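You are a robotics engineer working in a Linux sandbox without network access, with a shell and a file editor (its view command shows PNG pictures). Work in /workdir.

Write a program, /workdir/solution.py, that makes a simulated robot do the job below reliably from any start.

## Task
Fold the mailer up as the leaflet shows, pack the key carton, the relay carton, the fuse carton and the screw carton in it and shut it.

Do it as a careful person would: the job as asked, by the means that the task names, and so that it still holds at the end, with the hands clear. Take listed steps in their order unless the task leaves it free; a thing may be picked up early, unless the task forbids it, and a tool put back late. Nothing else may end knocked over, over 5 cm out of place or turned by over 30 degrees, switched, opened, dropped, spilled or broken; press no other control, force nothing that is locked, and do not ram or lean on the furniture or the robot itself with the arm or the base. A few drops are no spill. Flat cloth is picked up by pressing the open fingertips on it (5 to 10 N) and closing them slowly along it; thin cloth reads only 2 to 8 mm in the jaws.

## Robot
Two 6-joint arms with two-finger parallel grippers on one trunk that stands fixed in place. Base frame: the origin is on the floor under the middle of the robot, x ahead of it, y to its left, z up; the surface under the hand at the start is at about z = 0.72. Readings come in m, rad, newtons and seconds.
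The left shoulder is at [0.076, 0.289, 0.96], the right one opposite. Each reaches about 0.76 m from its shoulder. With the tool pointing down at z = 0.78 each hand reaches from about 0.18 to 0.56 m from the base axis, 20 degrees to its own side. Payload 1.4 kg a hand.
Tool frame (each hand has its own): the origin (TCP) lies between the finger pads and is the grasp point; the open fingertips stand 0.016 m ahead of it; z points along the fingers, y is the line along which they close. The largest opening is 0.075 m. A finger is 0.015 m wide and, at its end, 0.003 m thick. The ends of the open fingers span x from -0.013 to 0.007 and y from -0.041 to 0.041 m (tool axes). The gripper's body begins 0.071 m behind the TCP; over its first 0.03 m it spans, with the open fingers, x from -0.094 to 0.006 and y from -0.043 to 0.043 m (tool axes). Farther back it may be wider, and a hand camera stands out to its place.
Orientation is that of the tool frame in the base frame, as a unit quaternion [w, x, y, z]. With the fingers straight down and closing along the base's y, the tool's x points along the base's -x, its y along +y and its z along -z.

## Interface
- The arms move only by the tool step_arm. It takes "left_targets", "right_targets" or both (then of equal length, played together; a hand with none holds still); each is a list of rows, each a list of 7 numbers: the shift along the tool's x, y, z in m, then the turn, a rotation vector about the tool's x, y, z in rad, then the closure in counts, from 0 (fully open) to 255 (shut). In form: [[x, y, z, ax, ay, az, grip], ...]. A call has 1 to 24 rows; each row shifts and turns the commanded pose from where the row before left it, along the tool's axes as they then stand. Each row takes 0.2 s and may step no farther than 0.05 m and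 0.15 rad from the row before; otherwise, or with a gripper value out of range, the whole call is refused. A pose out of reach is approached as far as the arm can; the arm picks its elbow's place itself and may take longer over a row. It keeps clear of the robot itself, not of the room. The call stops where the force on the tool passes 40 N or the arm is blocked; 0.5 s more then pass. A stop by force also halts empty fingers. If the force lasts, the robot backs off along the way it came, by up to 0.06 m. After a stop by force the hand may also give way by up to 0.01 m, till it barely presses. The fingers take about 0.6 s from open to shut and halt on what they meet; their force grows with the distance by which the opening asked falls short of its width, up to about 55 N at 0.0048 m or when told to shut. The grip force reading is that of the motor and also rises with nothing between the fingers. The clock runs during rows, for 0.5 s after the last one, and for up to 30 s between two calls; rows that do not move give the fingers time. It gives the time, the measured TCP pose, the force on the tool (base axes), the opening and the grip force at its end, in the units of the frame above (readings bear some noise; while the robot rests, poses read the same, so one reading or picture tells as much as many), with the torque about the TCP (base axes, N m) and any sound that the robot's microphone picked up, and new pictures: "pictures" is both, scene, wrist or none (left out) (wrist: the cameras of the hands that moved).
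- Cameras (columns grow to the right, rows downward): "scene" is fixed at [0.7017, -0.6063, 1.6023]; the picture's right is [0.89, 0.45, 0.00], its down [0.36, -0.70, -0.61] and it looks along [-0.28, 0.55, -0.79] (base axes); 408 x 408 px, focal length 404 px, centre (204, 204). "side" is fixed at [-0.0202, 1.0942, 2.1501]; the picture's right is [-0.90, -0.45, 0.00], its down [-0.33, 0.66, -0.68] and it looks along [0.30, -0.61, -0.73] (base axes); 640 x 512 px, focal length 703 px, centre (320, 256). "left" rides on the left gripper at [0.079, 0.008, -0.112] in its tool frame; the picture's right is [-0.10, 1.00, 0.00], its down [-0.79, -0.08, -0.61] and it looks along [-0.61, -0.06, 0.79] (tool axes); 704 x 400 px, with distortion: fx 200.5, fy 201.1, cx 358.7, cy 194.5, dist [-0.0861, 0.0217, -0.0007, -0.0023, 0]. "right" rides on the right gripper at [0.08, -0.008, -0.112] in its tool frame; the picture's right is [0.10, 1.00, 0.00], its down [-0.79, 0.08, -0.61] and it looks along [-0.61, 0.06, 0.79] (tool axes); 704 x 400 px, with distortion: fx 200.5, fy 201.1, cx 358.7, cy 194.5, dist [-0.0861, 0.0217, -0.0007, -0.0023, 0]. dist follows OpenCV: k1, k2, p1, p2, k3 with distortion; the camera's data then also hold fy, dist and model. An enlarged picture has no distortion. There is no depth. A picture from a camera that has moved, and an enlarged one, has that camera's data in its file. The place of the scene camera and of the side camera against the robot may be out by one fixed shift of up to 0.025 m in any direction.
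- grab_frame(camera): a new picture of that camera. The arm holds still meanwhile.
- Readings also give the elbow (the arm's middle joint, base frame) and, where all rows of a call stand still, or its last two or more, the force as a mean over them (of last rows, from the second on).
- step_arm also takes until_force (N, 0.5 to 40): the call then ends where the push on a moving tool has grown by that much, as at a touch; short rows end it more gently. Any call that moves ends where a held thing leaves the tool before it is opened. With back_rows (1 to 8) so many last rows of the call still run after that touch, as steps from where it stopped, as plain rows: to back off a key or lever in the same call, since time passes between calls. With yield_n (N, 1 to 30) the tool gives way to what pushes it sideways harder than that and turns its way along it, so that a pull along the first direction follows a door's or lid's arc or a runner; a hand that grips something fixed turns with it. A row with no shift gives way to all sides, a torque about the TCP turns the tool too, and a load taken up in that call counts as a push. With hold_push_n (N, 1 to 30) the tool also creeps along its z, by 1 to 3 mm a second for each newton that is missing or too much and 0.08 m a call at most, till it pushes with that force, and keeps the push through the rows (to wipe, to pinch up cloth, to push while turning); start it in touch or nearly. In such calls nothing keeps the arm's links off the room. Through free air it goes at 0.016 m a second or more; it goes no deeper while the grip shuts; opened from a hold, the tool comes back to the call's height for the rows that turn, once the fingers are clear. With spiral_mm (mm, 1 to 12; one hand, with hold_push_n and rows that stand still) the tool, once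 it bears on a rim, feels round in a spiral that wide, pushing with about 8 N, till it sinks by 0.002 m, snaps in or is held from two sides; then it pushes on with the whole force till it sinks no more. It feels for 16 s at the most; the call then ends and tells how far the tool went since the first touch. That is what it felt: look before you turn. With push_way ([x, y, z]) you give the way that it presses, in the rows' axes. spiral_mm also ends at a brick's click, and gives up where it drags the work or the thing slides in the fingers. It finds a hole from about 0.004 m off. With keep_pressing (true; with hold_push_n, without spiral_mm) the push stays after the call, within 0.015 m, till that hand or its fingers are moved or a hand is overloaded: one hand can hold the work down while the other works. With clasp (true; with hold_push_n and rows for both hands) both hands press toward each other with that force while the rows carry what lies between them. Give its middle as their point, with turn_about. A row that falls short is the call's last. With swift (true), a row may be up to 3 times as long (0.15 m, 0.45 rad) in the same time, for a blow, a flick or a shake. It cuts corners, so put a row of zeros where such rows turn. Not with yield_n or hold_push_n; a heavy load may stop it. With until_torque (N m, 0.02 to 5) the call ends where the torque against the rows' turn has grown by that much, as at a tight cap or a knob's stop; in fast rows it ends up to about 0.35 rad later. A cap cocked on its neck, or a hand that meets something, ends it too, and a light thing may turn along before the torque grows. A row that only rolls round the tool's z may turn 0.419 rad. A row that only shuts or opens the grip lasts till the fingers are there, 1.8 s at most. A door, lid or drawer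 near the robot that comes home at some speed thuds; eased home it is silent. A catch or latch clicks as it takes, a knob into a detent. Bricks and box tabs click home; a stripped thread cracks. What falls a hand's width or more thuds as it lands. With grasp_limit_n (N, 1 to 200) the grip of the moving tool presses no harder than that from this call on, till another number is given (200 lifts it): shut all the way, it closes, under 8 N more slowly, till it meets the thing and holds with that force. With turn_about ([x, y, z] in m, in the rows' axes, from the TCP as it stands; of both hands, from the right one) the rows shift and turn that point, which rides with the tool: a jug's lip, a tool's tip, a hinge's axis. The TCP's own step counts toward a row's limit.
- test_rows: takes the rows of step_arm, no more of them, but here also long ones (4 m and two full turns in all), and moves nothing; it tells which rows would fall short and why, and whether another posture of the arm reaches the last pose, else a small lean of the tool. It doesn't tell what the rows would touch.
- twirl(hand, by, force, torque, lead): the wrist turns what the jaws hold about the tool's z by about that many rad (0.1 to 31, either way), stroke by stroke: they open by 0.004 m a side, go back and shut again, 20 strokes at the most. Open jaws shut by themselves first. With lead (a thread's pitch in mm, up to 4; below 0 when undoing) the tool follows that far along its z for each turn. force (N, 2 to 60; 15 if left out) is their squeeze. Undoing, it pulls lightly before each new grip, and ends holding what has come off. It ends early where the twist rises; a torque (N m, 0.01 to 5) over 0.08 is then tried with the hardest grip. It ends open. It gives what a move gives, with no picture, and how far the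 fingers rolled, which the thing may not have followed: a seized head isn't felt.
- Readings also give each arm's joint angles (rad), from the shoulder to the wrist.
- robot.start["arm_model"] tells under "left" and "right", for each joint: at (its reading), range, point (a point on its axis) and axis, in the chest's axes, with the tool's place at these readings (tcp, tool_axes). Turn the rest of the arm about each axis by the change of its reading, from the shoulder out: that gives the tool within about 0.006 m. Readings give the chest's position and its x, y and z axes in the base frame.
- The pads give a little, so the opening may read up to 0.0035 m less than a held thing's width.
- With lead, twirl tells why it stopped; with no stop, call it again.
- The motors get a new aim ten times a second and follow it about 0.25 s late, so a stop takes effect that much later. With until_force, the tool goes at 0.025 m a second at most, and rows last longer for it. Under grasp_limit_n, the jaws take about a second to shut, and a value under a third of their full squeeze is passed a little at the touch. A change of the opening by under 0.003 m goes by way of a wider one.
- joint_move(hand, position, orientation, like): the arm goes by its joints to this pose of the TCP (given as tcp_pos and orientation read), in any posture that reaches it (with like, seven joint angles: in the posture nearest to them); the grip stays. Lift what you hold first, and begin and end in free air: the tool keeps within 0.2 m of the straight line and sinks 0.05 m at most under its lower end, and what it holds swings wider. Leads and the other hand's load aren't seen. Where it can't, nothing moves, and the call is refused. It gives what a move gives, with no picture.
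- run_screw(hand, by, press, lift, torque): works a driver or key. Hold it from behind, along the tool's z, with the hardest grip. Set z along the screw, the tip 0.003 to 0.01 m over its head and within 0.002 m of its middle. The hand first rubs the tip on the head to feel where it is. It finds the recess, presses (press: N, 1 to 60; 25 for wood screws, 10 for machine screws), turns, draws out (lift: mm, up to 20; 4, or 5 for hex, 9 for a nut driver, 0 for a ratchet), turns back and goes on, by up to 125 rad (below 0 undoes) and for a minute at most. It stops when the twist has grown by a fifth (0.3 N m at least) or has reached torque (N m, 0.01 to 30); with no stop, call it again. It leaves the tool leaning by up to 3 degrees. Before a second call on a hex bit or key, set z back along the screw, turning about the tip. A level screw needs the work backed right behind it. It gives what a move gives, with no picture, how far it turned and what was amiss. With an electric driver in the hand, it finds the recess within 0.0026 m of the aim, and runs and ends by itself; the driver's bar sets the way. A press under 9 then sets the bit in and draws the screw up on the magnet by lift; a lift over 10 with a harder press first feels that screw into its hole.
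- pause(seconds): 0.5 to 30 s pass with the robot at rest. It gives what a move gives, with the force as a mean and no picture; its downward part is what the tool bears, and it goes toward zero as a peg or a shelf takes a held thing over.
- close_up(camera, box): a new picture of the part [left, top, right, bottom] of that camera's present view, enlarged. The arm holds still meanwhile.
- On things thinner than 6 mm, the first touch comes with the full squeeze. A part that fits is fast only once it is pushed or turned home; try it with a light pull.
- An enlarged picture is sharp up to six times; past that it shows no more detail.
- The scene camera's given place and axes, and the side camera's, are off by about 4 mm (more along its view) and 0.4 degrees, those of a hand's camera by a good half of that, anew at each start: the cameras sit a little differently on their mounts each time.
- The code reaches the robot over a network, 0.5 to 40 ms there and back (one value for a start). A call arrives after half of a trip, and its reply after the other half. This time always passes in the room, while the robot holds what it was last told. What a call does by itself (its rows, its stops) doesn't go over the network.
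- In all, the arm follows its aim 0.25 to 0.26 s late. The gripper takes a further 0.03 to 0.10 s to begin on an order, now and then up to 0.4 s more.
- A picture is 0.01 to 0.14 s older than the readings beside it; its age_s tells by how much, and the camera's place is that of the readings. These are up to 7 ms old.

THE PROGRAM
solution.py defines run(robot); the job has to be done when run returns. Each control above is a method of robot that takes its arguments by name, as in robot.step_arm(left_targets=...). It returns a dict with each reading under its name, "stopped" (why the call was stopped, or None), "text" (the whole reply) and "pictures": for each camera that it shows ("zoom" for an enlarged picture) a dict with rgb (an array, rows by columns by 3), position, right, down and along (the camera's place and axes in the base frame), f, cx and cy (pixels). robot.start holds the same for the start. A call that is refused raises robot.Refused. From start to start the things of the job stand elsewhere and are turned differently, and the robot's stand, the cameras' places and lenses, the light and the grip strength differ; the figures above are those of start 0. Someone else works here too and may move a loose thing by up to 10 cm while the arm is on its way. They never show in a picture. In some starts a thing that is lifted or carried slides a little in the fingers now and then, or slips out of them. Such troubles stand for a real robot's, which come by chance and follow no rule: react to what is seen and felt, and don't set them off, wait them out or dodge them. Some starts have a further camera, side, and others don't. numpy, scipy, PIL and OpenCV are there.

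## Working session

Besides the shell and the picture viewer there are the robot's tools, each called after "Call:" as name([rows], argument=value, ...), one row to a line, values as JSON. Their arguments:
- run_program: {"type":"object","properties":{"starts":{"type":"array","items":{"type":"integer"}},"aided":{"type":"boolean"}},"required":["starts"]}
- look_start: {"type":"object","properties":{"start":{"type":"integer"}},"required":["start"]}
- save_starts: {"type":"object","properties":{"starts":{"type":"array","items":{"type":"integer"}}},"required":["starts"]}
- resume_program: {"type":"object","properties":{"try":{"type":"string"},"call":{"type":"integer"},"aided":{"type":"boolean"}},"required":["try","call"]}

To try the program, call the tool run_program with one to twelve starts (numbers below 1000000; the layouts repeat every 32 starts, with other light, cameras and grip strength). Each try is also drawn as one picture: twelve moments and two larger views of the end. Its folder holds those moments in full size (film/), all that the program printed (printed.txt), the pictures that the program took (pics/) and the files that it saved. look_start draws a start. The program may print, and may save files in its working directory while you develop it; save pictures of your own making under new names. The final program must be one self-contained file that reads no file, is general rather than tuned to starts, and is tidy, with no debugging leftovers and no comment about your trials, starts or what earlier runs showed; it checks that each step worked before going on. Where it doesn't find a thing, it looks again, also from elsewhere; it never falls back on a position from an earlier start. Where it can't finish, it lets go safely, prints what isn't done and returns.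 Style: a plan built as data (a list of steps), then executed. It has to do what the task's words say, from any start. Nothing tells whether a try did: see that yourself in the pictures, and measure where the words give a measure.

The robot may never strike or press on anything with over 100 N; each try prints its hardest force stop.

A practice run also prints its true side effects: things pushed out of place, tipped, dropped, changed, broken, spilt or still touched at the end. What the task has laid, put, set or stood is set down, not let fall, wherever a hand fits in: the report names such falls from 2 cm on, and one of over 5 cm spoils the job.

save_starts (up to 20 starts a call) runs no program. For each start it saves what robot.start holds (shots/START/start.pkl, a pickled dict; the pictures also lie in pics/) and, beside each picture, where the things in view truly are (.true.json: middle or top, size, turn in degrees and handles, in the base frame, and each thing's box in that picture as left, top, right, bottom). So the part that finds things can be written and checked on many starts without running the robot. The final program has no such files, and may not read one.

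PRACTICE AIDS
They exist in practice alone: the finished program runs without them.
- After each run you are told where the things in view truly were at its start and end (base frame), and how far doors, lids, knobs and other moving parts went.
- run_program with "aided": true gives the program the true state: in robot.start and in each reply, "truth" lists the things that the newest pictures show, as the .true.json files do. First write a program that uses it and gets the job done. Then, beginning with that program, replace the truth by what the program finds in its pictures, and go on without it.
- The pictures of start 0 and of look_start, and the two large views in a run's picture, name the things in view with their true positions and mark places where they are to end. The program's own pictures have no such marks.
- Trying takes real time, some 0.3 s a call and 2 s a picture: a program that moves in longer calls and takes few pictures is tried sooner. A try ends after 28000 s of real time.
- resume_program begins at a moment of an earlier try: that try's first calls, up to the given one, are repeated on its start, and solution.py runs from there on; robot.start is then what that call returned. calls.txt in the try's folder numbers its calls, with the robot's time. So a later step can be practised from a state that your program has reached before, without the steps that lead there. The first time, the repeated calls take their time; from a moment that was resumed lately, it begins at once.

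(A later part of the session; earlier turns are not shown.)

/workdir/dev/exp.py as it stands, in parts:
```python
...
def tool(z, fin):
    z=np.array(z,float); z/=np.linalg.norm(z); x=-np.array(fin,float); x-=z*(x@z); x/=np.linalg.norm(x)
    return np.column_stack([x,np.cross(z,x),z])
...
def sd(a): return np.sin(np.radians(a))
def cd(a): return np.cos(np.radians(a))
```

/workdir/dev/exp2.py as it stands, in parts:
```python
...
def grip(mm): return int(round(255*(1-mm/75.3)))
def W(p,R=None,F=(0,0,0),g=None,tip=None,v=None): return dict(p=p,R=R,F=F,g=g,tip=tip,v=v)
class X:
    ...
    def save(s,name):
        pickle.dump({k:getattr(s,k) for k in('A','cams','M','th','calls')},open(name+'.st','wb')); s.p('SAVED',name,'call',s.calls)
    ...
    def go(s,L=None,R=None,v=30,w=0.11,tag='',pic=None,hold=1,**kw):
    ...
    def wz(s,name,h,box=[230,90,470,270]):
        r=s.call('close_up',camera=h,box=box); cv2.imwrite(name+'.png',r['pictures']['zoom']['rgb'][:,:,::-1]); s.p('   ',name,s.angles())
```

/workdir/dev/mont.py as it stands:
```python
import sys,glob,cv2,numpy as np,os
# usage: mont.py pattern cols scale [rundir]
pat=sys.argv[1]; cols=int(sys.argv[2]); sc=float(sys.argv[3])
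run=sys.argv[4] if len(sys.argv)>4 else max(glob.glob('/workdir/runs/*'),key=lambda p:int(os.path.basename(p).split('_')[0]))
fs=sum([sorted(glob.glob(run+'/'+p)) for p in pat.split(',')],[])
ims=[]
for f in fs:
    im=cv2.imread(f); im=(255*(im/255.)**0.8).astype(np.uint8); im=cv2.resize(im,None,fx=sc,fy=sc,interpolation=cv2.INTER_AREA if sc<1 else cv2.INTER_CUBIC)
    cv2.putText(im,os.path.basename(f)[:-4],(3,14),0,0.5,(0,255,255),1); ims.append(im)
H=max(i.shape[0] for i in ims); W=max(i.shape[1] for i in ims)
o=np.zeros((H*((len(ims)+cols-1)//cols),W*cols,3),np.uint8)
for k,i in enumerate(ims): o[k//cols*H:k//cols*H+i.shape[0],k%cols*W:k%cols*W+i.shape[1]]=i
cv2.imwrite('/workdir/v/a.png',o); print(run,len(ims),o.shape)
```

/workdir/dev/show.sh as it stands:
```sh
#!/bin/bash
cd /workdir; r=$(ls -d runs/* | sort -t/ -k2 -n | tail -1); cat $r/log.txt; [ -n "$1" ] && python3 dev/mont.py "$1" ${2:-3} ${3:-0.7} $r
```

Call:
resume_program(try="011_start27", call=6, aided=true)

```text
start 27: the program ran to its end; ended at 43 s after 15 calls; force stops 0; side effects: kit box is still touched; picture: runs/013_start27/film.png
truly, at the start (base frame, m): mailer middle [0.419, -0.052, 0.721], turned -100.0 degrees; key carton middle [0.485, 0.297, 0.728], turned 101.0 degrees; mailer inside top [0.423, -0.053, 0.723], turned -100.0 degrees; relay carton middle [0.398, 0.259, 0.73], turned 90.0 degrees; fuse carton middle [0.338, -0.397, 0.728], turned -48.0 degrees; screw carton middle [0.555, -0.352, 0.728], turned -123.0 degrees; mailer right outer wall middle [0.395, -0.185, 0.721], turned to 0.0 degrees (shut 90.0, open 0.0); mailer right front ear middle [0.306, -0.161, 0.721], turned to -0.0 degrees (shut 90.0, open 0.0); mailer right wall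 top middle [0.389, -0.219, 0.721], turned to 0.0 degrees (shut 90.0, open 0.0); mailer right inner wall middle [0.383, -0.253, 0.721], turned to 0.0 degrees (shut 90.0, open 0.0); mailer right back ear middle [0.487, -0.194, 0.721], turned to 0.0 degrees (shut 90.0, open 0.0); mailer front wall middle [0.327, -0.036, 0.721], turned to 0.0 degrees (shut 90.0, open 0.0); mailer back wall middle [0.511, -0.068, 0.721], turned to -0.0 degrees (shut 90.0, open 0.0); mailer right lid wing middle [0.581, -0.198, 0.721], turned to 0.0 degrees (shut 90.0, open 0.0); display circuit board middle [0.363, 0.619, 0.738], turned -91.0 degrees; hold-down bar middle [0.48, 0.463, 0.735], turned -90.0 degrees
truly, at the end (base frame, m): mailer middle [0.419, -0.052, 0.721], turned -100.0 degrees; key carton middle [0.485, 0.297, 0.728], turned 101.0 degrees; mailer inside top [0.423, -0.053, 0.723], turned -100.0 degrees; relay carton middle [0.398, 0.259, 0.73], turned 90.0 degrees; fuse carton middle [0.338, -0.397, 0.728], turned -48.0 degrees; screw carton middle [0.555, -0.352, 0.728], turned -123.0 degrees; mailer right inner wall middle [0.384, -0.25, 0.735], turned to 2.9 degrees (shut 90.0, open 0.0); mailer right wall top middle [0.389, -0.219, 0.723], turned to 19.0 degrees (shut 90.0, open 0.0); mailer left outer wall middle [0.442, 0.081, 0.721], turned to 0.0 degrees (shut 90.0, open 0.0); mailer front wall middle [0.327, -0.036, 0.721], turned to 0.0 degrees (shut 90.0, open 0.0); mailer back wall middle [0.511, -0.068, 0.721], turned to 0.0 degrees (shut 90.0, open 0.0); mailer right outer wall middle [0.395, -0.185, 0.721], turned to 0.0 degrees (shut 90.0, open 0.0); mailer left front ear middle [0.351, 0.089, 0.722], turned to 0.0 degrees (shut 90.0, open 0.0);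 mailer left wall top middle [0.449, 0.115, 0.722], turned to -0.0 degrees (shut 90.0, open 0.0); mailer left back ear middle [0.531, 0.057, 0.721], turned to 0.0 degrees (shut 90.0, open 0.0); mailer right front ear middle [0.306, -0.161, 0.722], turned to 0.0 degrees (shut 90.0, open 0.0)
truly, parts that move: mailer right outer wall turns from 90 (shut) to 0 (open) degrees: 0 at the start, 0 to 12.9 on the way, 0 at the end; mailer right front ear turns from 90 (shut) to 0 (open) degrees: -0 at the start, -0 to -0 on the way, 0 at the end; mailer right wall top turns from 90 (shut) to 0 (open) degrees: 0 at the start, 0 to 44.4 on the way, 19 at the end; mailer right inner wall turns from 90 (shut) to 0 (open) degrees: 0 at the start, 0 to 14.2 on the way, 2.9 at the end; mailer right back ear turns from 90 (shut) to 0 (open) degrees: 0 at the start, 0 to 0 on the way, 0 at the end; mailer front wall turns from 90 (shut) to 0 (open) degrees: 0 at the start, 0 to 0 on the way, 0 at the end; mailer back wall turns from 90 (shut) to 0 (open) degrees: -0 at the start, -0 to -0 on the way, 0 at the end; mailer right lid wing turns from 90 (shut) to 0 (open) degrees: 0 at the start, 0 to 0 on the way, 0 at the end
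```

```bash
cd /workdir; dev/show.sh 'z??.png' 3 0.6
```

```text
flick t=10.4 R[208,0,27] e[-25,0,7] F[1,3,-1] 
down t=12.4 R[242,-1,0] e[0,-1,-1] F[0,0,2] 
under t=13.7 R[234,-2,1] e[1,-2,0] F[7,0,4] 
arc(10,20) t=15.4 R[232,-2,18] e[3,-2,-1] F[5,-1,-1] 
    z00  riw=4 row=4 rwt=5 M[0,0,1],-100,0
arc(30,45) t=17.5 R[223,-3,38] e[9,-3,-4] F[7,-1,0] 
    z01  riw=13 row=6 rwt=14 M[0,0,1],-100,0
arc(60,75) t=19.9 R[195,-3,52] e[8,-3,-7] F[2,0,0] 
    z02  riw=13 row=9 rwt=39 M[0,0,1],-100,0
arc(90,) t=21.4 R[181,-3,52] e[11,-3,-9] F[2,-1,0] 
    z03  riw=14 row=13 rwt=44 M[0,0,1],-100,0
rel t=22.7 R[252,-2,39] e[2,-2,-1] F[-1,1,1]  riw=3 rwt=19 M[0,0,1],-100,0
    z06  riw=3 rwt=19 M[0,0,1],-100,0
 look  riw=3 rwt=19 M[0,0,1],-100,0
SAVED s2 call 21
runs/013_start27 5 (476, 1266, 3)
```

View /workdir/v/a.png

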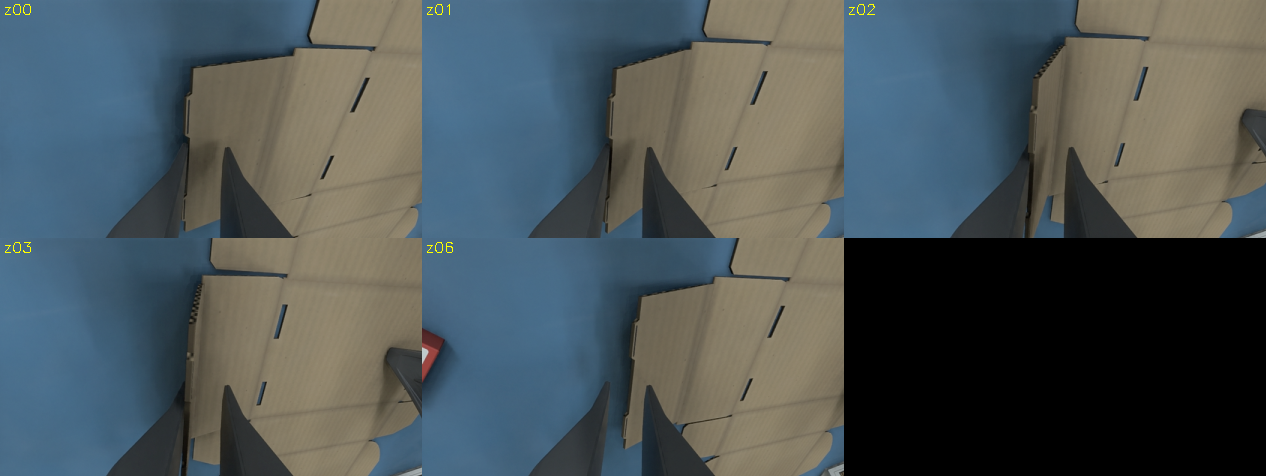

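```bash
cd /workdir; cat > solution.py <<'E'
import sys; sys.path.insert(0,'/workdir/dev')
from exp2 import *
def run(robot):
    x=X(robot,pickle.load(open('/workdir/dev/cal27.pkl','rb')))
    RL=tool([sd(30),sd(10),-cd(30)],[0,1,0])
    def RR(t): return tool([0,sd(t),-cd(t)],[-1,0,0])
    t=[-0.003,0.0215,0.016]
    x.go(W([-80,0,40],RL,g=255),W([70,-130,40],RR(10),g=grip(40),tip=t),tag='pre')
    x.go(W([-80,0,10]),W([70,-130,10]),v=10,tag='low')
    x.go(W([-80,0,3],F=[0,0,-14]),W([70,-129,0],F=[0,0,-2]),v=4,tag='press',hold=2)
    b=[290,110,410,190]
    x.wz('z00','right',b)
    x.go(R=W([70,-125,0],F=[0,6,-1]),v=2,tag='push',hold=2)
    x.wz('z01','right',b)
    x.save('s1')
    b=[250,60,470,240]
    for k,aa in enumerate(((5,10),(20,),(30,45),(60,))):
        x.go(R=[W([70,-61.5-63*cd(a),63*sd(a)-1],F=[0,6*cd(a)+1.5*sd(a),-6*sd(a)+1.5*cd(a)]) for a in aa],v=5,tag=f'arc{aa}')
        x.wz(f'z1{k}','right',b)
    x.go(R=W([70,-130,50]),tag='rel',pic='wrist')
    x.save('s2')
E
```

```text
(no output)
```

Call:
run_program(starts=[27], aided=true)

```text
start 27: the program ran to its end; ended at 17 s after 15 calls; force stops 0; side effects: kit box is still touched; picture: runs/014_start27/film.png
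truly, at the start (base frame, m): mailer middle [0.419, -0.052, 0.721], turned -100.0 degrees; key carton middle [0.485, 0.297, 0.728], turned 101.0 degrees; mailer inside top [0.423, -0.053, 0.723], turned -100.0 degrees; relay carton middle [0.398, 0.259, 0.73], turned 90.0 degrees; fuse carton middle [0.338, -0.397, 0.728], turned -48.0 degrees; screw carton middle [0.555, -0.352, 0.728], turned -123.0 degrees; mailer right outer wall middle [0.395, -0.185, 0.721], turned to 0.0 degrees (shut 90.0, open 0.0); mailer right front ear middle [0.306, -0.161, 0.721], turned to -0.0 degrees (shut 90.0, open 0.0); mailer right wall top middle [0.389, -0.219, 0.721], turned to 0.0 degrees (shut 90.0, open 0.0); mailer right inner wall middle [0.383, -0.253, 0.721], turned to 0.0 degrees (shut 90.0, open 0.0); mailer right back ear middle [0.487, -0.194, 0.721], turned to 0.0 degrees (shut 90.0, open 0.0); mailer front wall middle [0.327, -0.036, 0.721], turned to 0.0 degrees (shut 90.0, open 0.0); mailer back wall middle [0.511, -0.068, 0.721], turned to -0.0 degrees (shut 90.0, open 0.0); mailer right lid wing middle [0.581, -0.198, 0.721], turned to 0.0 degrees (shut 90.0, open 0.0); display circuit board middle [0.363, 0.619, 0.738], turned -91.0 degrees; hold-down bar middle [0.48, 0.463, 0.735], turned -90.0 degrees
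truly, at the end (base frame, m): mailer middle [0.42, -0.052, 0.721], turned -100.0 degrees; key carton middle [0.485, 0.297, 0.728], turned 101.0 degrees; mailer inside top [0.423, -0.053, 0.723], turned -100.0 degrees; relay carton middle [0.398, 0.259, 0.73], turned 90.0 degrees; fuse carton middle [0.338, -0.397, 0.728], turned -48.0 degrees; screw carton middle [0.555, -0.352, 0.728], turned -123.0 degrees; mailer left outer wall middle [0.442, 0.081, 0.722], turned to 0.1 degrees (shut 90.0, open 0.0); mailer left wall top middle [0.448, 0.115, 0.722], turned to -0.0 degrees (shut 90.0, open 0.0); mailer right front ear middle [0.308, -0.162, 0.722], turned to -0.0 degrees (shut 90.0, open 0.0); mailer left front ear middle [0.351, 0.089, 0.722], turned to 0.0 degrees (shut 90.0, open 0.0); mailer front wall middle [0.328, -0.036, 0.722], turned to 0.3 degrees (shut 90.0, open 0.0); mailer left back ear middle [0.531, 0.058, 0.722], turned to 0.0 degrees (shut 90.0, open 0.0); mailer left inner wall middle [0.454, 0.149, 0.722], turned to -0.0 degrees (shut 90.0, open 0.0); mailer back wall middle [0.511, -0.068, 0.722], turned to 0.0 degrees (shut 90.0, open 0.0); mailer right outer wall middle [0.397, -0.185, 0.722], turned to 0.1 degrees (shut 90.0, open 0.0); mailer right wall top middle [0.391, -0.22, 0.722], turned to -0.0 degrees (shut 90.0, open 0.0)
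truly, parts that move: mailer right outer wall turns from 90 (shut) to 0 (open) degrees: 0 at the start, 0 to 0.1 on the way, 0.1 at the end; mailer right front ear turns from 90 (shut) to 0 (open) degrees: -0 at the start, -0 to -0 on the way, -0 at the end; mailer right wall top turns from 90 (shut) to 0 (open) degrees: 0 at the start, 0 to 0 on the way, -0 at the end; mailer right inner wall turns from 90 (shut) to 0 (open) degrees: 0 at the start, 0 to 0 on the way, 0 at the end; mailer right back ear turns from 90 (shut) to 0 (open) degrees: 0 at the start, 0 to 0 on the way, 0 at the end; mailer front wall turns from 90 (shut) to 0 (open) degrees: 0 at the start, 0 to 0.3 on the way, 0.3 at the end; mailer back wall turns from 90 (shut) to 0 (open) degrees: -0 at the start, -0 to -0 on the way, 0 at the end; mailer right lid wing turns from 90 (shut) to 0 (open) degrees: 0 at the start, 0 to 0 on the way, 0 at the end
```

```bash
cd /workdir; dev/show.sh 'z??.png' 3 0.6
```

```text
pre t=4.2 L[-82,-1,39] e[-2,-1,-1] F[0,-1,1] R[71,-130,40] e[1,0,0] F[0,-1,1] 
low t=5.7 L[-81,-1,10] e[-1,-1,0] F[-1,0,0] R[71,-131,9] e[1,-1,-1] F[1,-1,0] 
press t=7.6 L[-84,-4,1] e[-4,-4,-2] F[-1,1,18] R[73,-132,-3] e[3,-3,-3] F[0,0,2] 
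    z00   M[0,0,1],-100,0
push t=9.1 R[72,-124,-2] e[2,1,-2] F[2,-8,-2] 
    z01   M[0,0,1],-100,0
SAVED s1 call 6
arc(5,10) t=10.4 R[57,-90,19] e[-13,33,9] F[0,-1,-1] 
    z10   M[0,1,1],-100,0
arc(20,) t=11.8 R[53,-85,27] e[-17,36,6] F[0,-1,-1] 
    z11   M[0,1,1],-100,0
arc(30,45) t=13.9 R[59,-77,45] e[-11,29,1] F[1,0,0] 
    z12   M[0,1,1],-100,0
arc(60,) t=15.4 R[63,-71,52] e[-7,22,-2] F[0,0,-1] 
    z13   M[0,1,1],-100,0
rel t=16.8 R[69,-128,48] e[-1,2,-2] F[0,1,0]   M[0,1,1],-100,0
SAVED s2 call 15
runs/014_start27 6 (476, 1266, 3)
```

View /workdir/v/a.png

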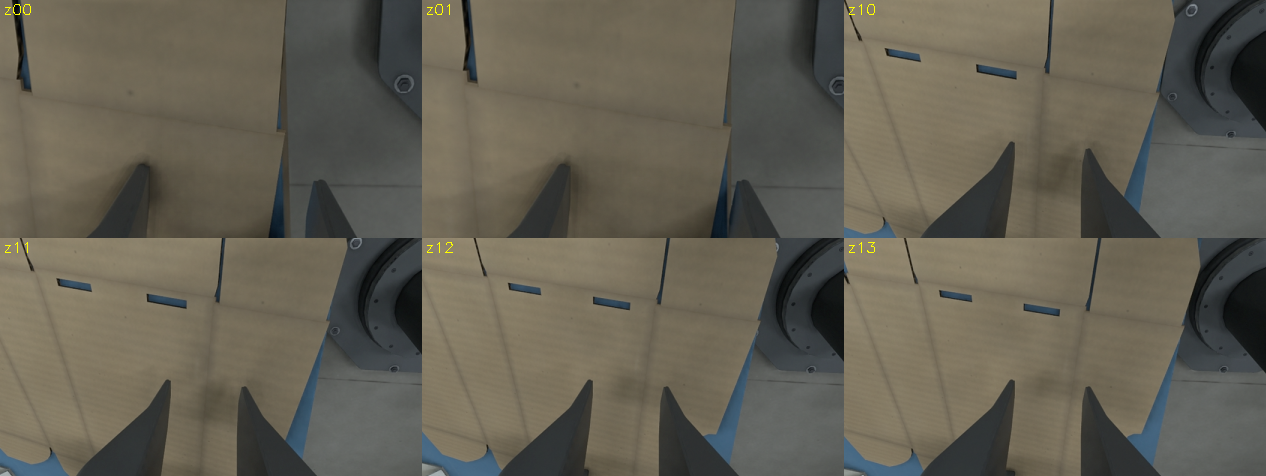

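```bash
cd /workdir; ls; ls dev runs; cat dev/base.py dev/model.py
```

```text
dev
pics
runs
shots
solution.py
start0
v
dev:
__pycache__
arm.py
base.py
cal.pkl
cal10.pkl
cal27.pkl
calfit.py
e1.py
exp.py
exp2.py
fitkp.py
fric.py
geo.py
layouts.py
mkcal.py
model.py
mont.py
ortho.py
pnp0.py
show.sh
summ.py

runs:
003_start5
004_start0
005_start0
006_start0
007_start0
008_start27
009_start27
010_start10
010_start27
011_start27
012_start27
013_start27
014_start27
import time, pickle
import cv2
import numpy as np
from scipy.spatial.transform import Rotation as Rot
np.set_printoptions(precision=4, suppress=True, linewidth=200)

def pose_of(r, h):
    T = np.eye(4); q = r[h + '_orientation']
    T[:3, :3] = Rot.from_quat([q[1], q[2], q[3], q[0]]).as_matrix(); T[:3, 3] = r[h + '_tcp_pos']
    return T
def mk(p, R):
    T = np.eye(4); T[:3, :3] = R; T[:3, 3] = p
    return T
def Rz(a): return Rot.from_euler('z', a, degrees=True).as_matrix()
def Ry(a): return Rot.from_euler('y', a, degrees=True).as_matrix()
def Rx(a): return Rot.from_euler('x', a, degrees=True).as_matrix()
DOWN = np.diag([-1., 1, -1])
def rows_between(A, B, g, v=0.04, w=0.14):
    rv = Rot.from_matrix(A[:3, :3].T @ B[:3, :3]).as_rotvec(); d = B[:3, 3] - A[:3, 3]
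    n = max(1, int(np.ceil(max(np.linalg.norm(d) / v, np.linalg.norm(rv) / w))))
    out = []; R = A[:3, :3]
    for i in range(n):
        out.append([*map(float, R.T @ d / n), *map(float, rv / n), g]); R = R @ Rot.from_rotvec(rv / n).as_matrix()
    return out
def err(A, B):
    return np.round((B[:3, 3] - A[:3, 3]) * 1000, 1), np.round(np.degrees(Rot.from_matrix(B[:3, :3] @ A[:3, :3].T).as_rotvec()), 2)

class Kin:
    """Product-of-exponentials model of one arm."""
    def __init__(s, start, h):
        m = start['arm_model'][h]; k = [0, 1, 3, 4, 5, 6]; c = np.array(start['chest position'])
        s.at = np.array(m['at'])[k]; s.rng = np.array(m['range'])[k]
        s.pt = np.array(m['point'])[k] + c; s.ax = np.array(m['axis'])[k]; s.ax /= np.linalg.norm(s.ax, axis=1)[:, None]
        s.T0 = mk(np.array(m['tcp']) + c, Rot.from_matrix(np.array(m['tool_axes']).T).as_matrix())
        s.K = [np.array([[0, -a[2], a[1]], [a[2], 0, -a[0]], [-a[1], a[0], 0]]) for a in s.ax]
        s.K2 = [k @ k for k in s.K]
    def fk(s, q, full=False):
        R = np.eye(3); p = np.zeros(3); A = []; P = []; Ts = []
        for i in range(6):
            A.append(R @ s.ax[i]); P.append(R @ s.pt[i] + p)
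            d = q[i] - s.at[i]; E = np.eye(3) + np.sin(d) * s.K[i] + (1 - np.cos(d)) * s.K2[i]
            p = p + R @ (s.pt[i] - E @ s.pt[i]); R = R @ E; Ts.append(mk(p, R))
        T = Ts[-1] @ s.T0
        return (T, np.array(A), np.array(P), Ts) if full else T
    def jac(s, q):
        T, A, P, _ = s.fk(q, True)
        return T, np.vstack([np.cross(A, T[:3, 3] - P).T, A.T])
    def ik(s, T, q=None, n=40):
        q = s.at.copy() if q is None else np.array(q)
        for _ in range(n):
            A, J = s.jac(q)
            e = np.r_[T[:3, 3] - A[:3, 3], Rot.from_matrix(T[:3, :3] @ A[:3, :3].T).as_rotvec() * 0.2]; J[3:] *= 0.2
            if np.abs(e).max() < 1e-4: break
            d = J.T @ np.linalg.solve(J @ J.T + 1e-4 * np.eye(6), e); q = q + d * min(1, 0.5 / np.abs(d).max())
        return q, np.abs(e).max()
    def margin(s, q): return np.minimum(q - s.rng[:, 0], s.rng[:, 1] - q)
from base import *
THICK = 0.0028
def _mirror(poly): return [(-x, y) for x, y in poly][::-1]
def _sym(half): return half + _mirror(half)
EAR = [(100, 64.3), (153, 64.3), (157, 68.3), (157, 106), (133, 119.3), (100, 121.7)]
WING = [(92.4, 126.7), (106, 130.4), (119, 138.8), (131, 154), (145.4, 176.5), (145.4, 218), (92.4, 236.6)]
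# name: parent, a point of the crease, its direction, outline (mm, flat blank, anticlockwise)
PANELS = {
    'floor': (None, None, None, _sym([(103.2, -61.5), (103.2, 61.5)])),
    'front': ('floor', (0, -61.5), (-1, 0), _sym([(0, -114), (7, -117), (10, -124), (100, -124), (100, -61.5)])[1:]),
    'back': ('floor', (0, 61.5), (1, 0), _sym([(100, 61.5), (100, 124.4)])),
    'lid': ('back', (0, 124.4), (1, 0), _sym([(92.4, 124.4), (92.4, 244.1)])),
    'tuck': ('lid', (0, 244.1), (1, 0), _sym([(87.3, 244.1), (87.3, 278), (84.5, 288), (77, 296.5), (65, 300)])),
}
for _n, _p, _x, _poly in (('ear_f', 'front', 100, [(x, -y) for x, y in EAR][::-1]), ('ear_b', 'back', 100, EAR), ('wing', 'lid', 92.4, WING),
                          ('outer', 'floor', 103.2, [(103.2, -62.7), (166.4, -62.7), (166.4, 62.7), (103.2, 62.7)]),
                          ('top', 'outer', 166.4, [(166.4, -58.7), (173.2, -58.4), (173.2, 58.4), (166.4, 58.7)]),
                          ('inner', 'top', 173.2, [(173.2, -58.4), (233.4, -55.7), (233.4, 55.7), (173.2, 58.4)])):
    for _s, _t in ((1, '_r'), (-1, '_l')):
        PANELS[_n + _t] = (_p + _t if _p in ('outer', 'top') else _p, (_s * _x, 0), (0, -_s), _poly if _s > 0 else _mirror(_poly))
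SLOTS = [[(sx * 96.5 + dx, sy * 31.8 + dy) for dx, dy in ((-2.1, -12.7), (-2.1, 12.7), (2.1, 12.7), (2.1, -12.7))] for sx in (1, -1) for sy in (1, -1)]

def panel_frames(ang):
    """Pose of every panel's flat coordinates in the floor's frame, for crease angles in degrees."""
    out = {}
    for n, (par, p, d, _) in PANELS.items():
        if par is None:
            out[n] = np.eye(4); continue
        a = np.radians(ang.get(n, 0.)); K = np.array([[0, 0, d[1]], [0, 0, -d[0]], [-d[1], d[0], 0]])
        R = np.eye(3) + np.sin(a) * K + (1 - np.cos(a)) * K @ K; c = np.array([p[0] / 1e3, p[1] / 1e3, THICK / 2])
        out[n] = out[par] @ mk(c - R @ c, R)
    return out

def _on_crease(name, m):
    for n, (par, p, d, poly) in PANELS.items():
        if par is not None and name in (n, par):
            k = 0 if d[1] else 1; span = [v[1 - k] for v in poly if abs(v[k] - p[k]) < .01]
            if abs(m[k] - p[k]) < .01 and min(span) - .1 <= m[1 - k] <= max(span) + .1: return True
    return False

def _edge_samples(step=4.):
    rows = []
    for i, (n, (_, _, _, poly)) in enumerate(PANELS.items()):
        for loop in [poly] + (SLOTS if n == 'floor' else []):
            for a, b in zip(np.array(loop, float), np.roll(np.array(loop, float), -1, 0)):
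                L = np.linalg.norm(b - a); k = int(L / step)
                for t in (np.arange(k) + .5) / max(k, 1):
                    m = a + (b - a) * t
                    if n.startswith('inner') and abs(m[0]) > 233 and 19 < abs(m[1]) < 44: m = m * [236.3 / 233.4, 1]
                    rows.append([i, *m / 1e3, *(b - a) / L, _on_crease(n, m)])
    return np.array(rows)
EDGES = _edge_samples(); NAMES = list(PANELS)

def cam_pose(c):
    return mk(c['position'], Rot.from_matrix(np.column_stack([c['right'], c['down'], c['along']])).as_matrix())
def project(c, P):
    """Pixel (array index) of points given in the camera's frame."""
    z = np.maximum(P[..., 2], 1e-3); x = P[..., 0] / z; y = P[..., 1] / z
    if c.get('dist') is not None:
        k1, k2, p1, p2, _ = c['dist']; r = np.minimum(x * x + y * y, 9.); s = 1 + k1 * r + k2 * r * r
        x, y = x * s + 2 * p1 * x * y + p2 * (r + 2 * x * x), y * s + p1 * (r + 2 * y * y) + 2 * p2 * x * y
    return np.stack([x * c['f'] + c['cx'] - PIX, y * c.get('fy', c['f']) + c['cy'] - PIX], -1)
PIX = 0.5
def xf(T, P): return P @ T[:3, :3].T + T[:3, 3]
def inv(T): return mk(-T[:3, :3].T @ T[:3, 3], T[:3, :3].T)
def twist(v): return mk(v[:3], Rot.from_rotvec(v[3:6]).as_matrix())
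def sample(img, u):
    s = u.shape[:-1]; u = u.reshape(-1, 2).astype(np.float32); n = len(u); u = np.vstack([u, np.zeros((-n % 256, 2), np.float32)]).reshape(-1, 256, 2)
    v = cv2.remap(img, u, None, cv2.INTER_LINEAR, borderMode=cv2.BORDER_REPLICATE)
    return v.reshape(-1, *img.shape[2:])[:n].reshape(*s, *img.shape[2:])
```

```bash
cd /workdir; cat dev/arm.py dev/exp2.py solution.py dev/show.sh
```

```text
from model import *
KP = np.array([80., 80, 80, 10, 10, 10])
FLEX = np.array([.0005, .0005, .004, .004, .004, .004])
DRAG = np.array([.004, .013, .008, .006, .008, .006])
JI = [0, 1, 3, 4, 5, 6]
TIP = np.array([-0.003, 0, 0.016])
def grav(k, q):
    T, A, P, _ = k.fk(q, True)
    pts = np.array([(P[1] + P[2]) / 2, (P[2] + P[3]) / 2, P[4], P[5], xf(T, np.array([-.04, 0, -.08]))]); m = np.array([1.3, 1., .45, .4, .65])
    g = np.zeros(6)
    for j in range(1, 6):
        d = m[j - 1:] @ (pts[j - 1:] - P[j]); g[j] = 9.81 * (A[j, 1] * d[0] - A[j, 0] * d[1])
    return g
class Arm:
    def __init__(s, start, h):
        s.h = h; s.k = Kin(start, h); s.off = np.zeros(6); s.flex = FLEX.copy(); s.mount = np.eye(4); s.bias = np.zeros(6); s.drag = DRAG.copy()
        s.cmd = pose_of(start, h); s.grip = 0; s.read(start); s.aim = s.true(); s.qd = s.q.copy(); s.dir = np.zeros(6); s.F = np.zeros(3)
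    def read(s, r):
        s.q = np.array(r[s.h + '_joint angles'])[JI]; s.gap = r[s.h + '_finger_gap']; s.force = np.array(r.get(s.h + '_mean force', r[s.h + '_force']))
    def true(s, q=None):
        q = s.q if q is None else q
        return s.k.fk(q + s.off + s.flex * grav(s.k, q))
    def joints(s, T, q0):
        q, e = s.k.ik(T, q0 + s.off)
        return q - s.off - s.flex * grav(s.k, q), e
    def command(s, T, F, tip):
        q, e = s.joints(T, s.qd)
        s.dir = np.clip(s.dir + (q - s.qd) / .002, -1, 1); s.qd = q
        A, J = s.k.jac(q); tau = J.T @ np.r_[F, np.cross(A[:3, :3] @ tip, F)]
        qc = q + s.dir * s.drag + s.bias + tau / KP + tau * s.flex
        if e > 1e-3 or s.k.margin(qc).min() < .01 or qc[2] < .35: print('  !! reach', s.h, np.round(qc, 2), round(e, 4))
        return s.k.fk(qc)
def interp(A, B, t):
    return mk(A[:3, 3] * (1 - t) + B[:3, 3] * t, A[:3, :3] @ Rot.from_rotvec(t * Rot.from_matrix(A[:3, :3].T @ B[:3, :3]).as_rotvec()).as_matrix())
def step(A, B, g):
    return [*map(float, A[:3, :3].T @ (B[:3, 3] - A[:3, 3])), *map(float, Rot.from_matrix(A[:3, :3].T @ B[:3, :3]).as_rotvec()), int(g)]
import sys; sys.path.insert(0,'/workdir/dev')
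from arm import *
from exp import short, tool, sd, cd
import copy
def grip(mm): return int(round(255*(1-mm/75.3)))
def W(p,R=None,F=(0,0,0),g=None,tip=None,v=None): return dict(p=p,R=R,F=F,g=g,tip=tip,v=v)
class X:
    def __init__(s,robot,cal=None,state=None):
        s.robot=robot; s.log=open('full.txt','w'); s.out=open('log.txt','w'); s.th={}; s.data=[]; s.calls=0
        if state:
            s.__dict__.update(pickle.load(open(state,'rb'))); s.upd(robot.start); return
        st=robot.start; s.A={h:Arm(st,h) for h in('left','right')}; s.cams={k:{a:b for a,b in v.items() if a!='rgb'} for k,v in st['pictures'].items()}
        for h,a in s.A.items():
            if cal: a.off,a.flex,a.mount,a.bias=cal[h]
            a.aim=a.true(); a.tip=TIP
        s.upd(st); s.setM()
    def p(s,*a): print(*a,file=s.out,flush=True)
    def save(s,name):
        pickle.dump({k:getattr(s,k) for k in('A','cams','M','th','calls')},open(name+'.st','wb')); s.p('SAVED',name,'call',s.calls)
    def call(s,name,**k):
        s.calls+=1; r=getattr(s.robot,name)(**k); s.upd(r); return r
    def upd(s,r):
        s.log.write(r['text']+'\n\n'); s.log.flush()
        if 'left_tcp_pos' in r:
            s.r=r
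            for a in s.A.values(): a.read(r)
        s.new={t['name']:t for t in r.get('truth',[])}; s.th.update(s.new)
    def setM(s):
        m=s.th['mailer']; s.M=mk([*m['centre'][:2],0.72],Rz(m['yaw']))
    def tip(s,h,T=None):
        a=s.A[h]; return xf(inv(s.M)@(a.true() if T is None else T),a.tip)*1e3
    def plan(s,h,path,v,w):
        a=s.A[h]; rows=[]
        for wp in (path if isinstance(path,list) else [path]):
            if wp['tip'] is not None: a.tip=np.array(wp['tip'])
            if wp['g'] is not None: a.grip=wp['g']
            t=mk(a.tip,np.eye(3)); A=a.aim@t
            B=mk(A[:3,3] if wp['p'] is None else xf(s.M,np.array(wp['p'])/1e3),A[:3,:3] if wp['R'] is None else s.M[:3,:3]@wp['R']); F=s.M[:3,:3]@np.array(wp['F'],float)
            n=max(1,int(np.ceil(max(np.linalg.norm(B[:3,3]-A[:3,3])*1e3/(wp['v'] or v),Rot.from_matrix(A[:3,:3].T@B[:3,:3]).magnitude()/w,np.linalg.norm(F-a.F)/3))))
            for i in range(1,n+1):
                C=a.command(interp(A,B,i/n)@inv(t),a.F+(F-a.F)*i/n,a.tip); rows+=rows_between(a.cmd,C,a.grip,.049,.149); a.cmd=C
            a.aim=B@inv(t); a.F=F
        return rows
    def go(s,L=None,R=None,v=30,w=0.11,tag='',pic=None,hold=1,**kw):
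        rows={h:s.plan(h,p,v,w) for h,p in(('left',L),('right',R)) if p is not None}
        n=max(len(x) for x in rows.values())+hold
        for h in rows: rows[h]+=[[0]*6+[s.A[h].grip]]*(n-len(rows[h]))
        for i in range(0,n,24):
            k=dict(kw)
            if pic and i+24>=n: k['pictures']=pic
            r=s.call('step_arm',**{h+'_targets':rows[h][i:i+24] for h in rows},**k)
            if r['stopped'] or 'out of reach' in r['text']:
                for h in rows: a=s.A[h]; a.cmd=pose_of(r,h); a.aim=a.true(); a.qd=a.q.copy()
                break
        o=f"{tag} t={r['t']} "
        for h in rows:
            a=s.A[h]; o+=f"{h[0].upper()}{np.round(s.tip(h)).astype(int).tolist()} e{np.round(s.tip(h)-s.tip(h,a.aim)).astype(int).tolist()} F{np.round(s.M[:3,:3].T@a.force).astype(int).tolist()} "
            if 0.001<a.gap<0.012: o+=f"gap{a.gap*1e3:.1f} "
        if r['stopped']: o+='STOP '+r['stopped'][11:90]
        extra=[l for l in r['text'].split('\n') if not l.startswith(('left_','right_','t:','chest','stopped')) and 'joints allow' not in l]
        if extra: o+=' | '+' '.join(extra)[:300]
        if pic: o+=s.angles()
        s.p(o.replace(', ',',')); return r
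    def angles(s):
        o=' '+' '.join(f"{short(n)}={t['now']:.0f}" for n,t in sorted(s.new.items()) if 'now' in t and abs(t['now'])>0.6)
        if 'mailer' in s.new:
            m=s.new['mailer']; o+=f" M{np.round(s.M[:3,:3].T@(np.array(m['centre'])-s.M[:3,3])*1e3).astype(int).tolist()},{m['yaw']:.0f},{m['tilt']}"
        return o.replace(', ',',')
    def look(s,cam='scene',tag=''):
        r=s.call('grab_frame',camera=cam); s.p(tag,'look',s.angles()); return r
    def zoom(s,name,p=(0,0,30),half=60,cam='scene'):
        c=s.cams[cam]; u=project(c,xf(inv(cam_pose(c))@s.M,np.array(p)/1e3))
        s.wz(name,cam,[int(u[0]-half),int(u[1]-half),int(u[0]+half),int(u[1]+half)])
    def wz(s,name,h,box=[230,90,470,270]):
        r=s.call('close_up',camera=h,box=box); cv2.imwrite(name+'.png',r['pictures']['zoom']['rgb'][:,:,::-1]); s.p('   ',name,s.angles())
import sys; sys.path.insert(0,'/workdir/dev')
from exp2 import *
def run(robot):
    x=X(robot,pickle.load(open('/workdir/dev/cal27.pkl','rb')))
    RL=tool([sd(30),sd(10),-cd(30)],[0,1,0])
    def RR(t): return tool([0,sd(t),-cd(t)],[-1,0,0])
    t=[-0.003,0.0215,0.016]
    x.go(W([-80,0,40],RL,g=255),W([70,-130,40],RR(10),g=grip(40),tip=t),tag='pre')
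    x.go(W([-80,0,10]),W([70,-130,10]),v=10,tag='low')
    x.go(W([-80,0,3],F=[0,0,-14]),W([70,-129,0],F=[0,0,-2]),v=4,tag='press',hold=2)
    b=[290,110,410,190]
    x.wz('z00','right',b)
    x.go(R=W([70,-125,0],F=[0,6,-1]),v=2,tag='push',hold=2)
    x.wz('z01','right',b)
    x.save('s1')
    b=[250,60,470,240]
    for k,aa in enumerate(((5,10),(20,),(30,45),(60,))):
        x.go(R=[W([70,-61.5-63*cd(a),63*sd(a)-1],F=[0,6*cd(a)+1.5*sd(a),-6*sd(a)+1.5*cd(a)]) for a in aa],v=5,tag=f'arc{aa}')
        x.wz(f'z1{k}','right',b)
    x.go(R=W([70,-130,50]),tag='rel',pic='wrist')
    x.save('s2')
#!/bin/bash
cd /workdir; r=$(ls -d runs/* | sort -t/ -k2 -n | tail -1); cat $r/log.txt; [ -n "$1" ] && python3 dev/mont.py "$1" ${2:-3} ${3:-0.7} $r
```

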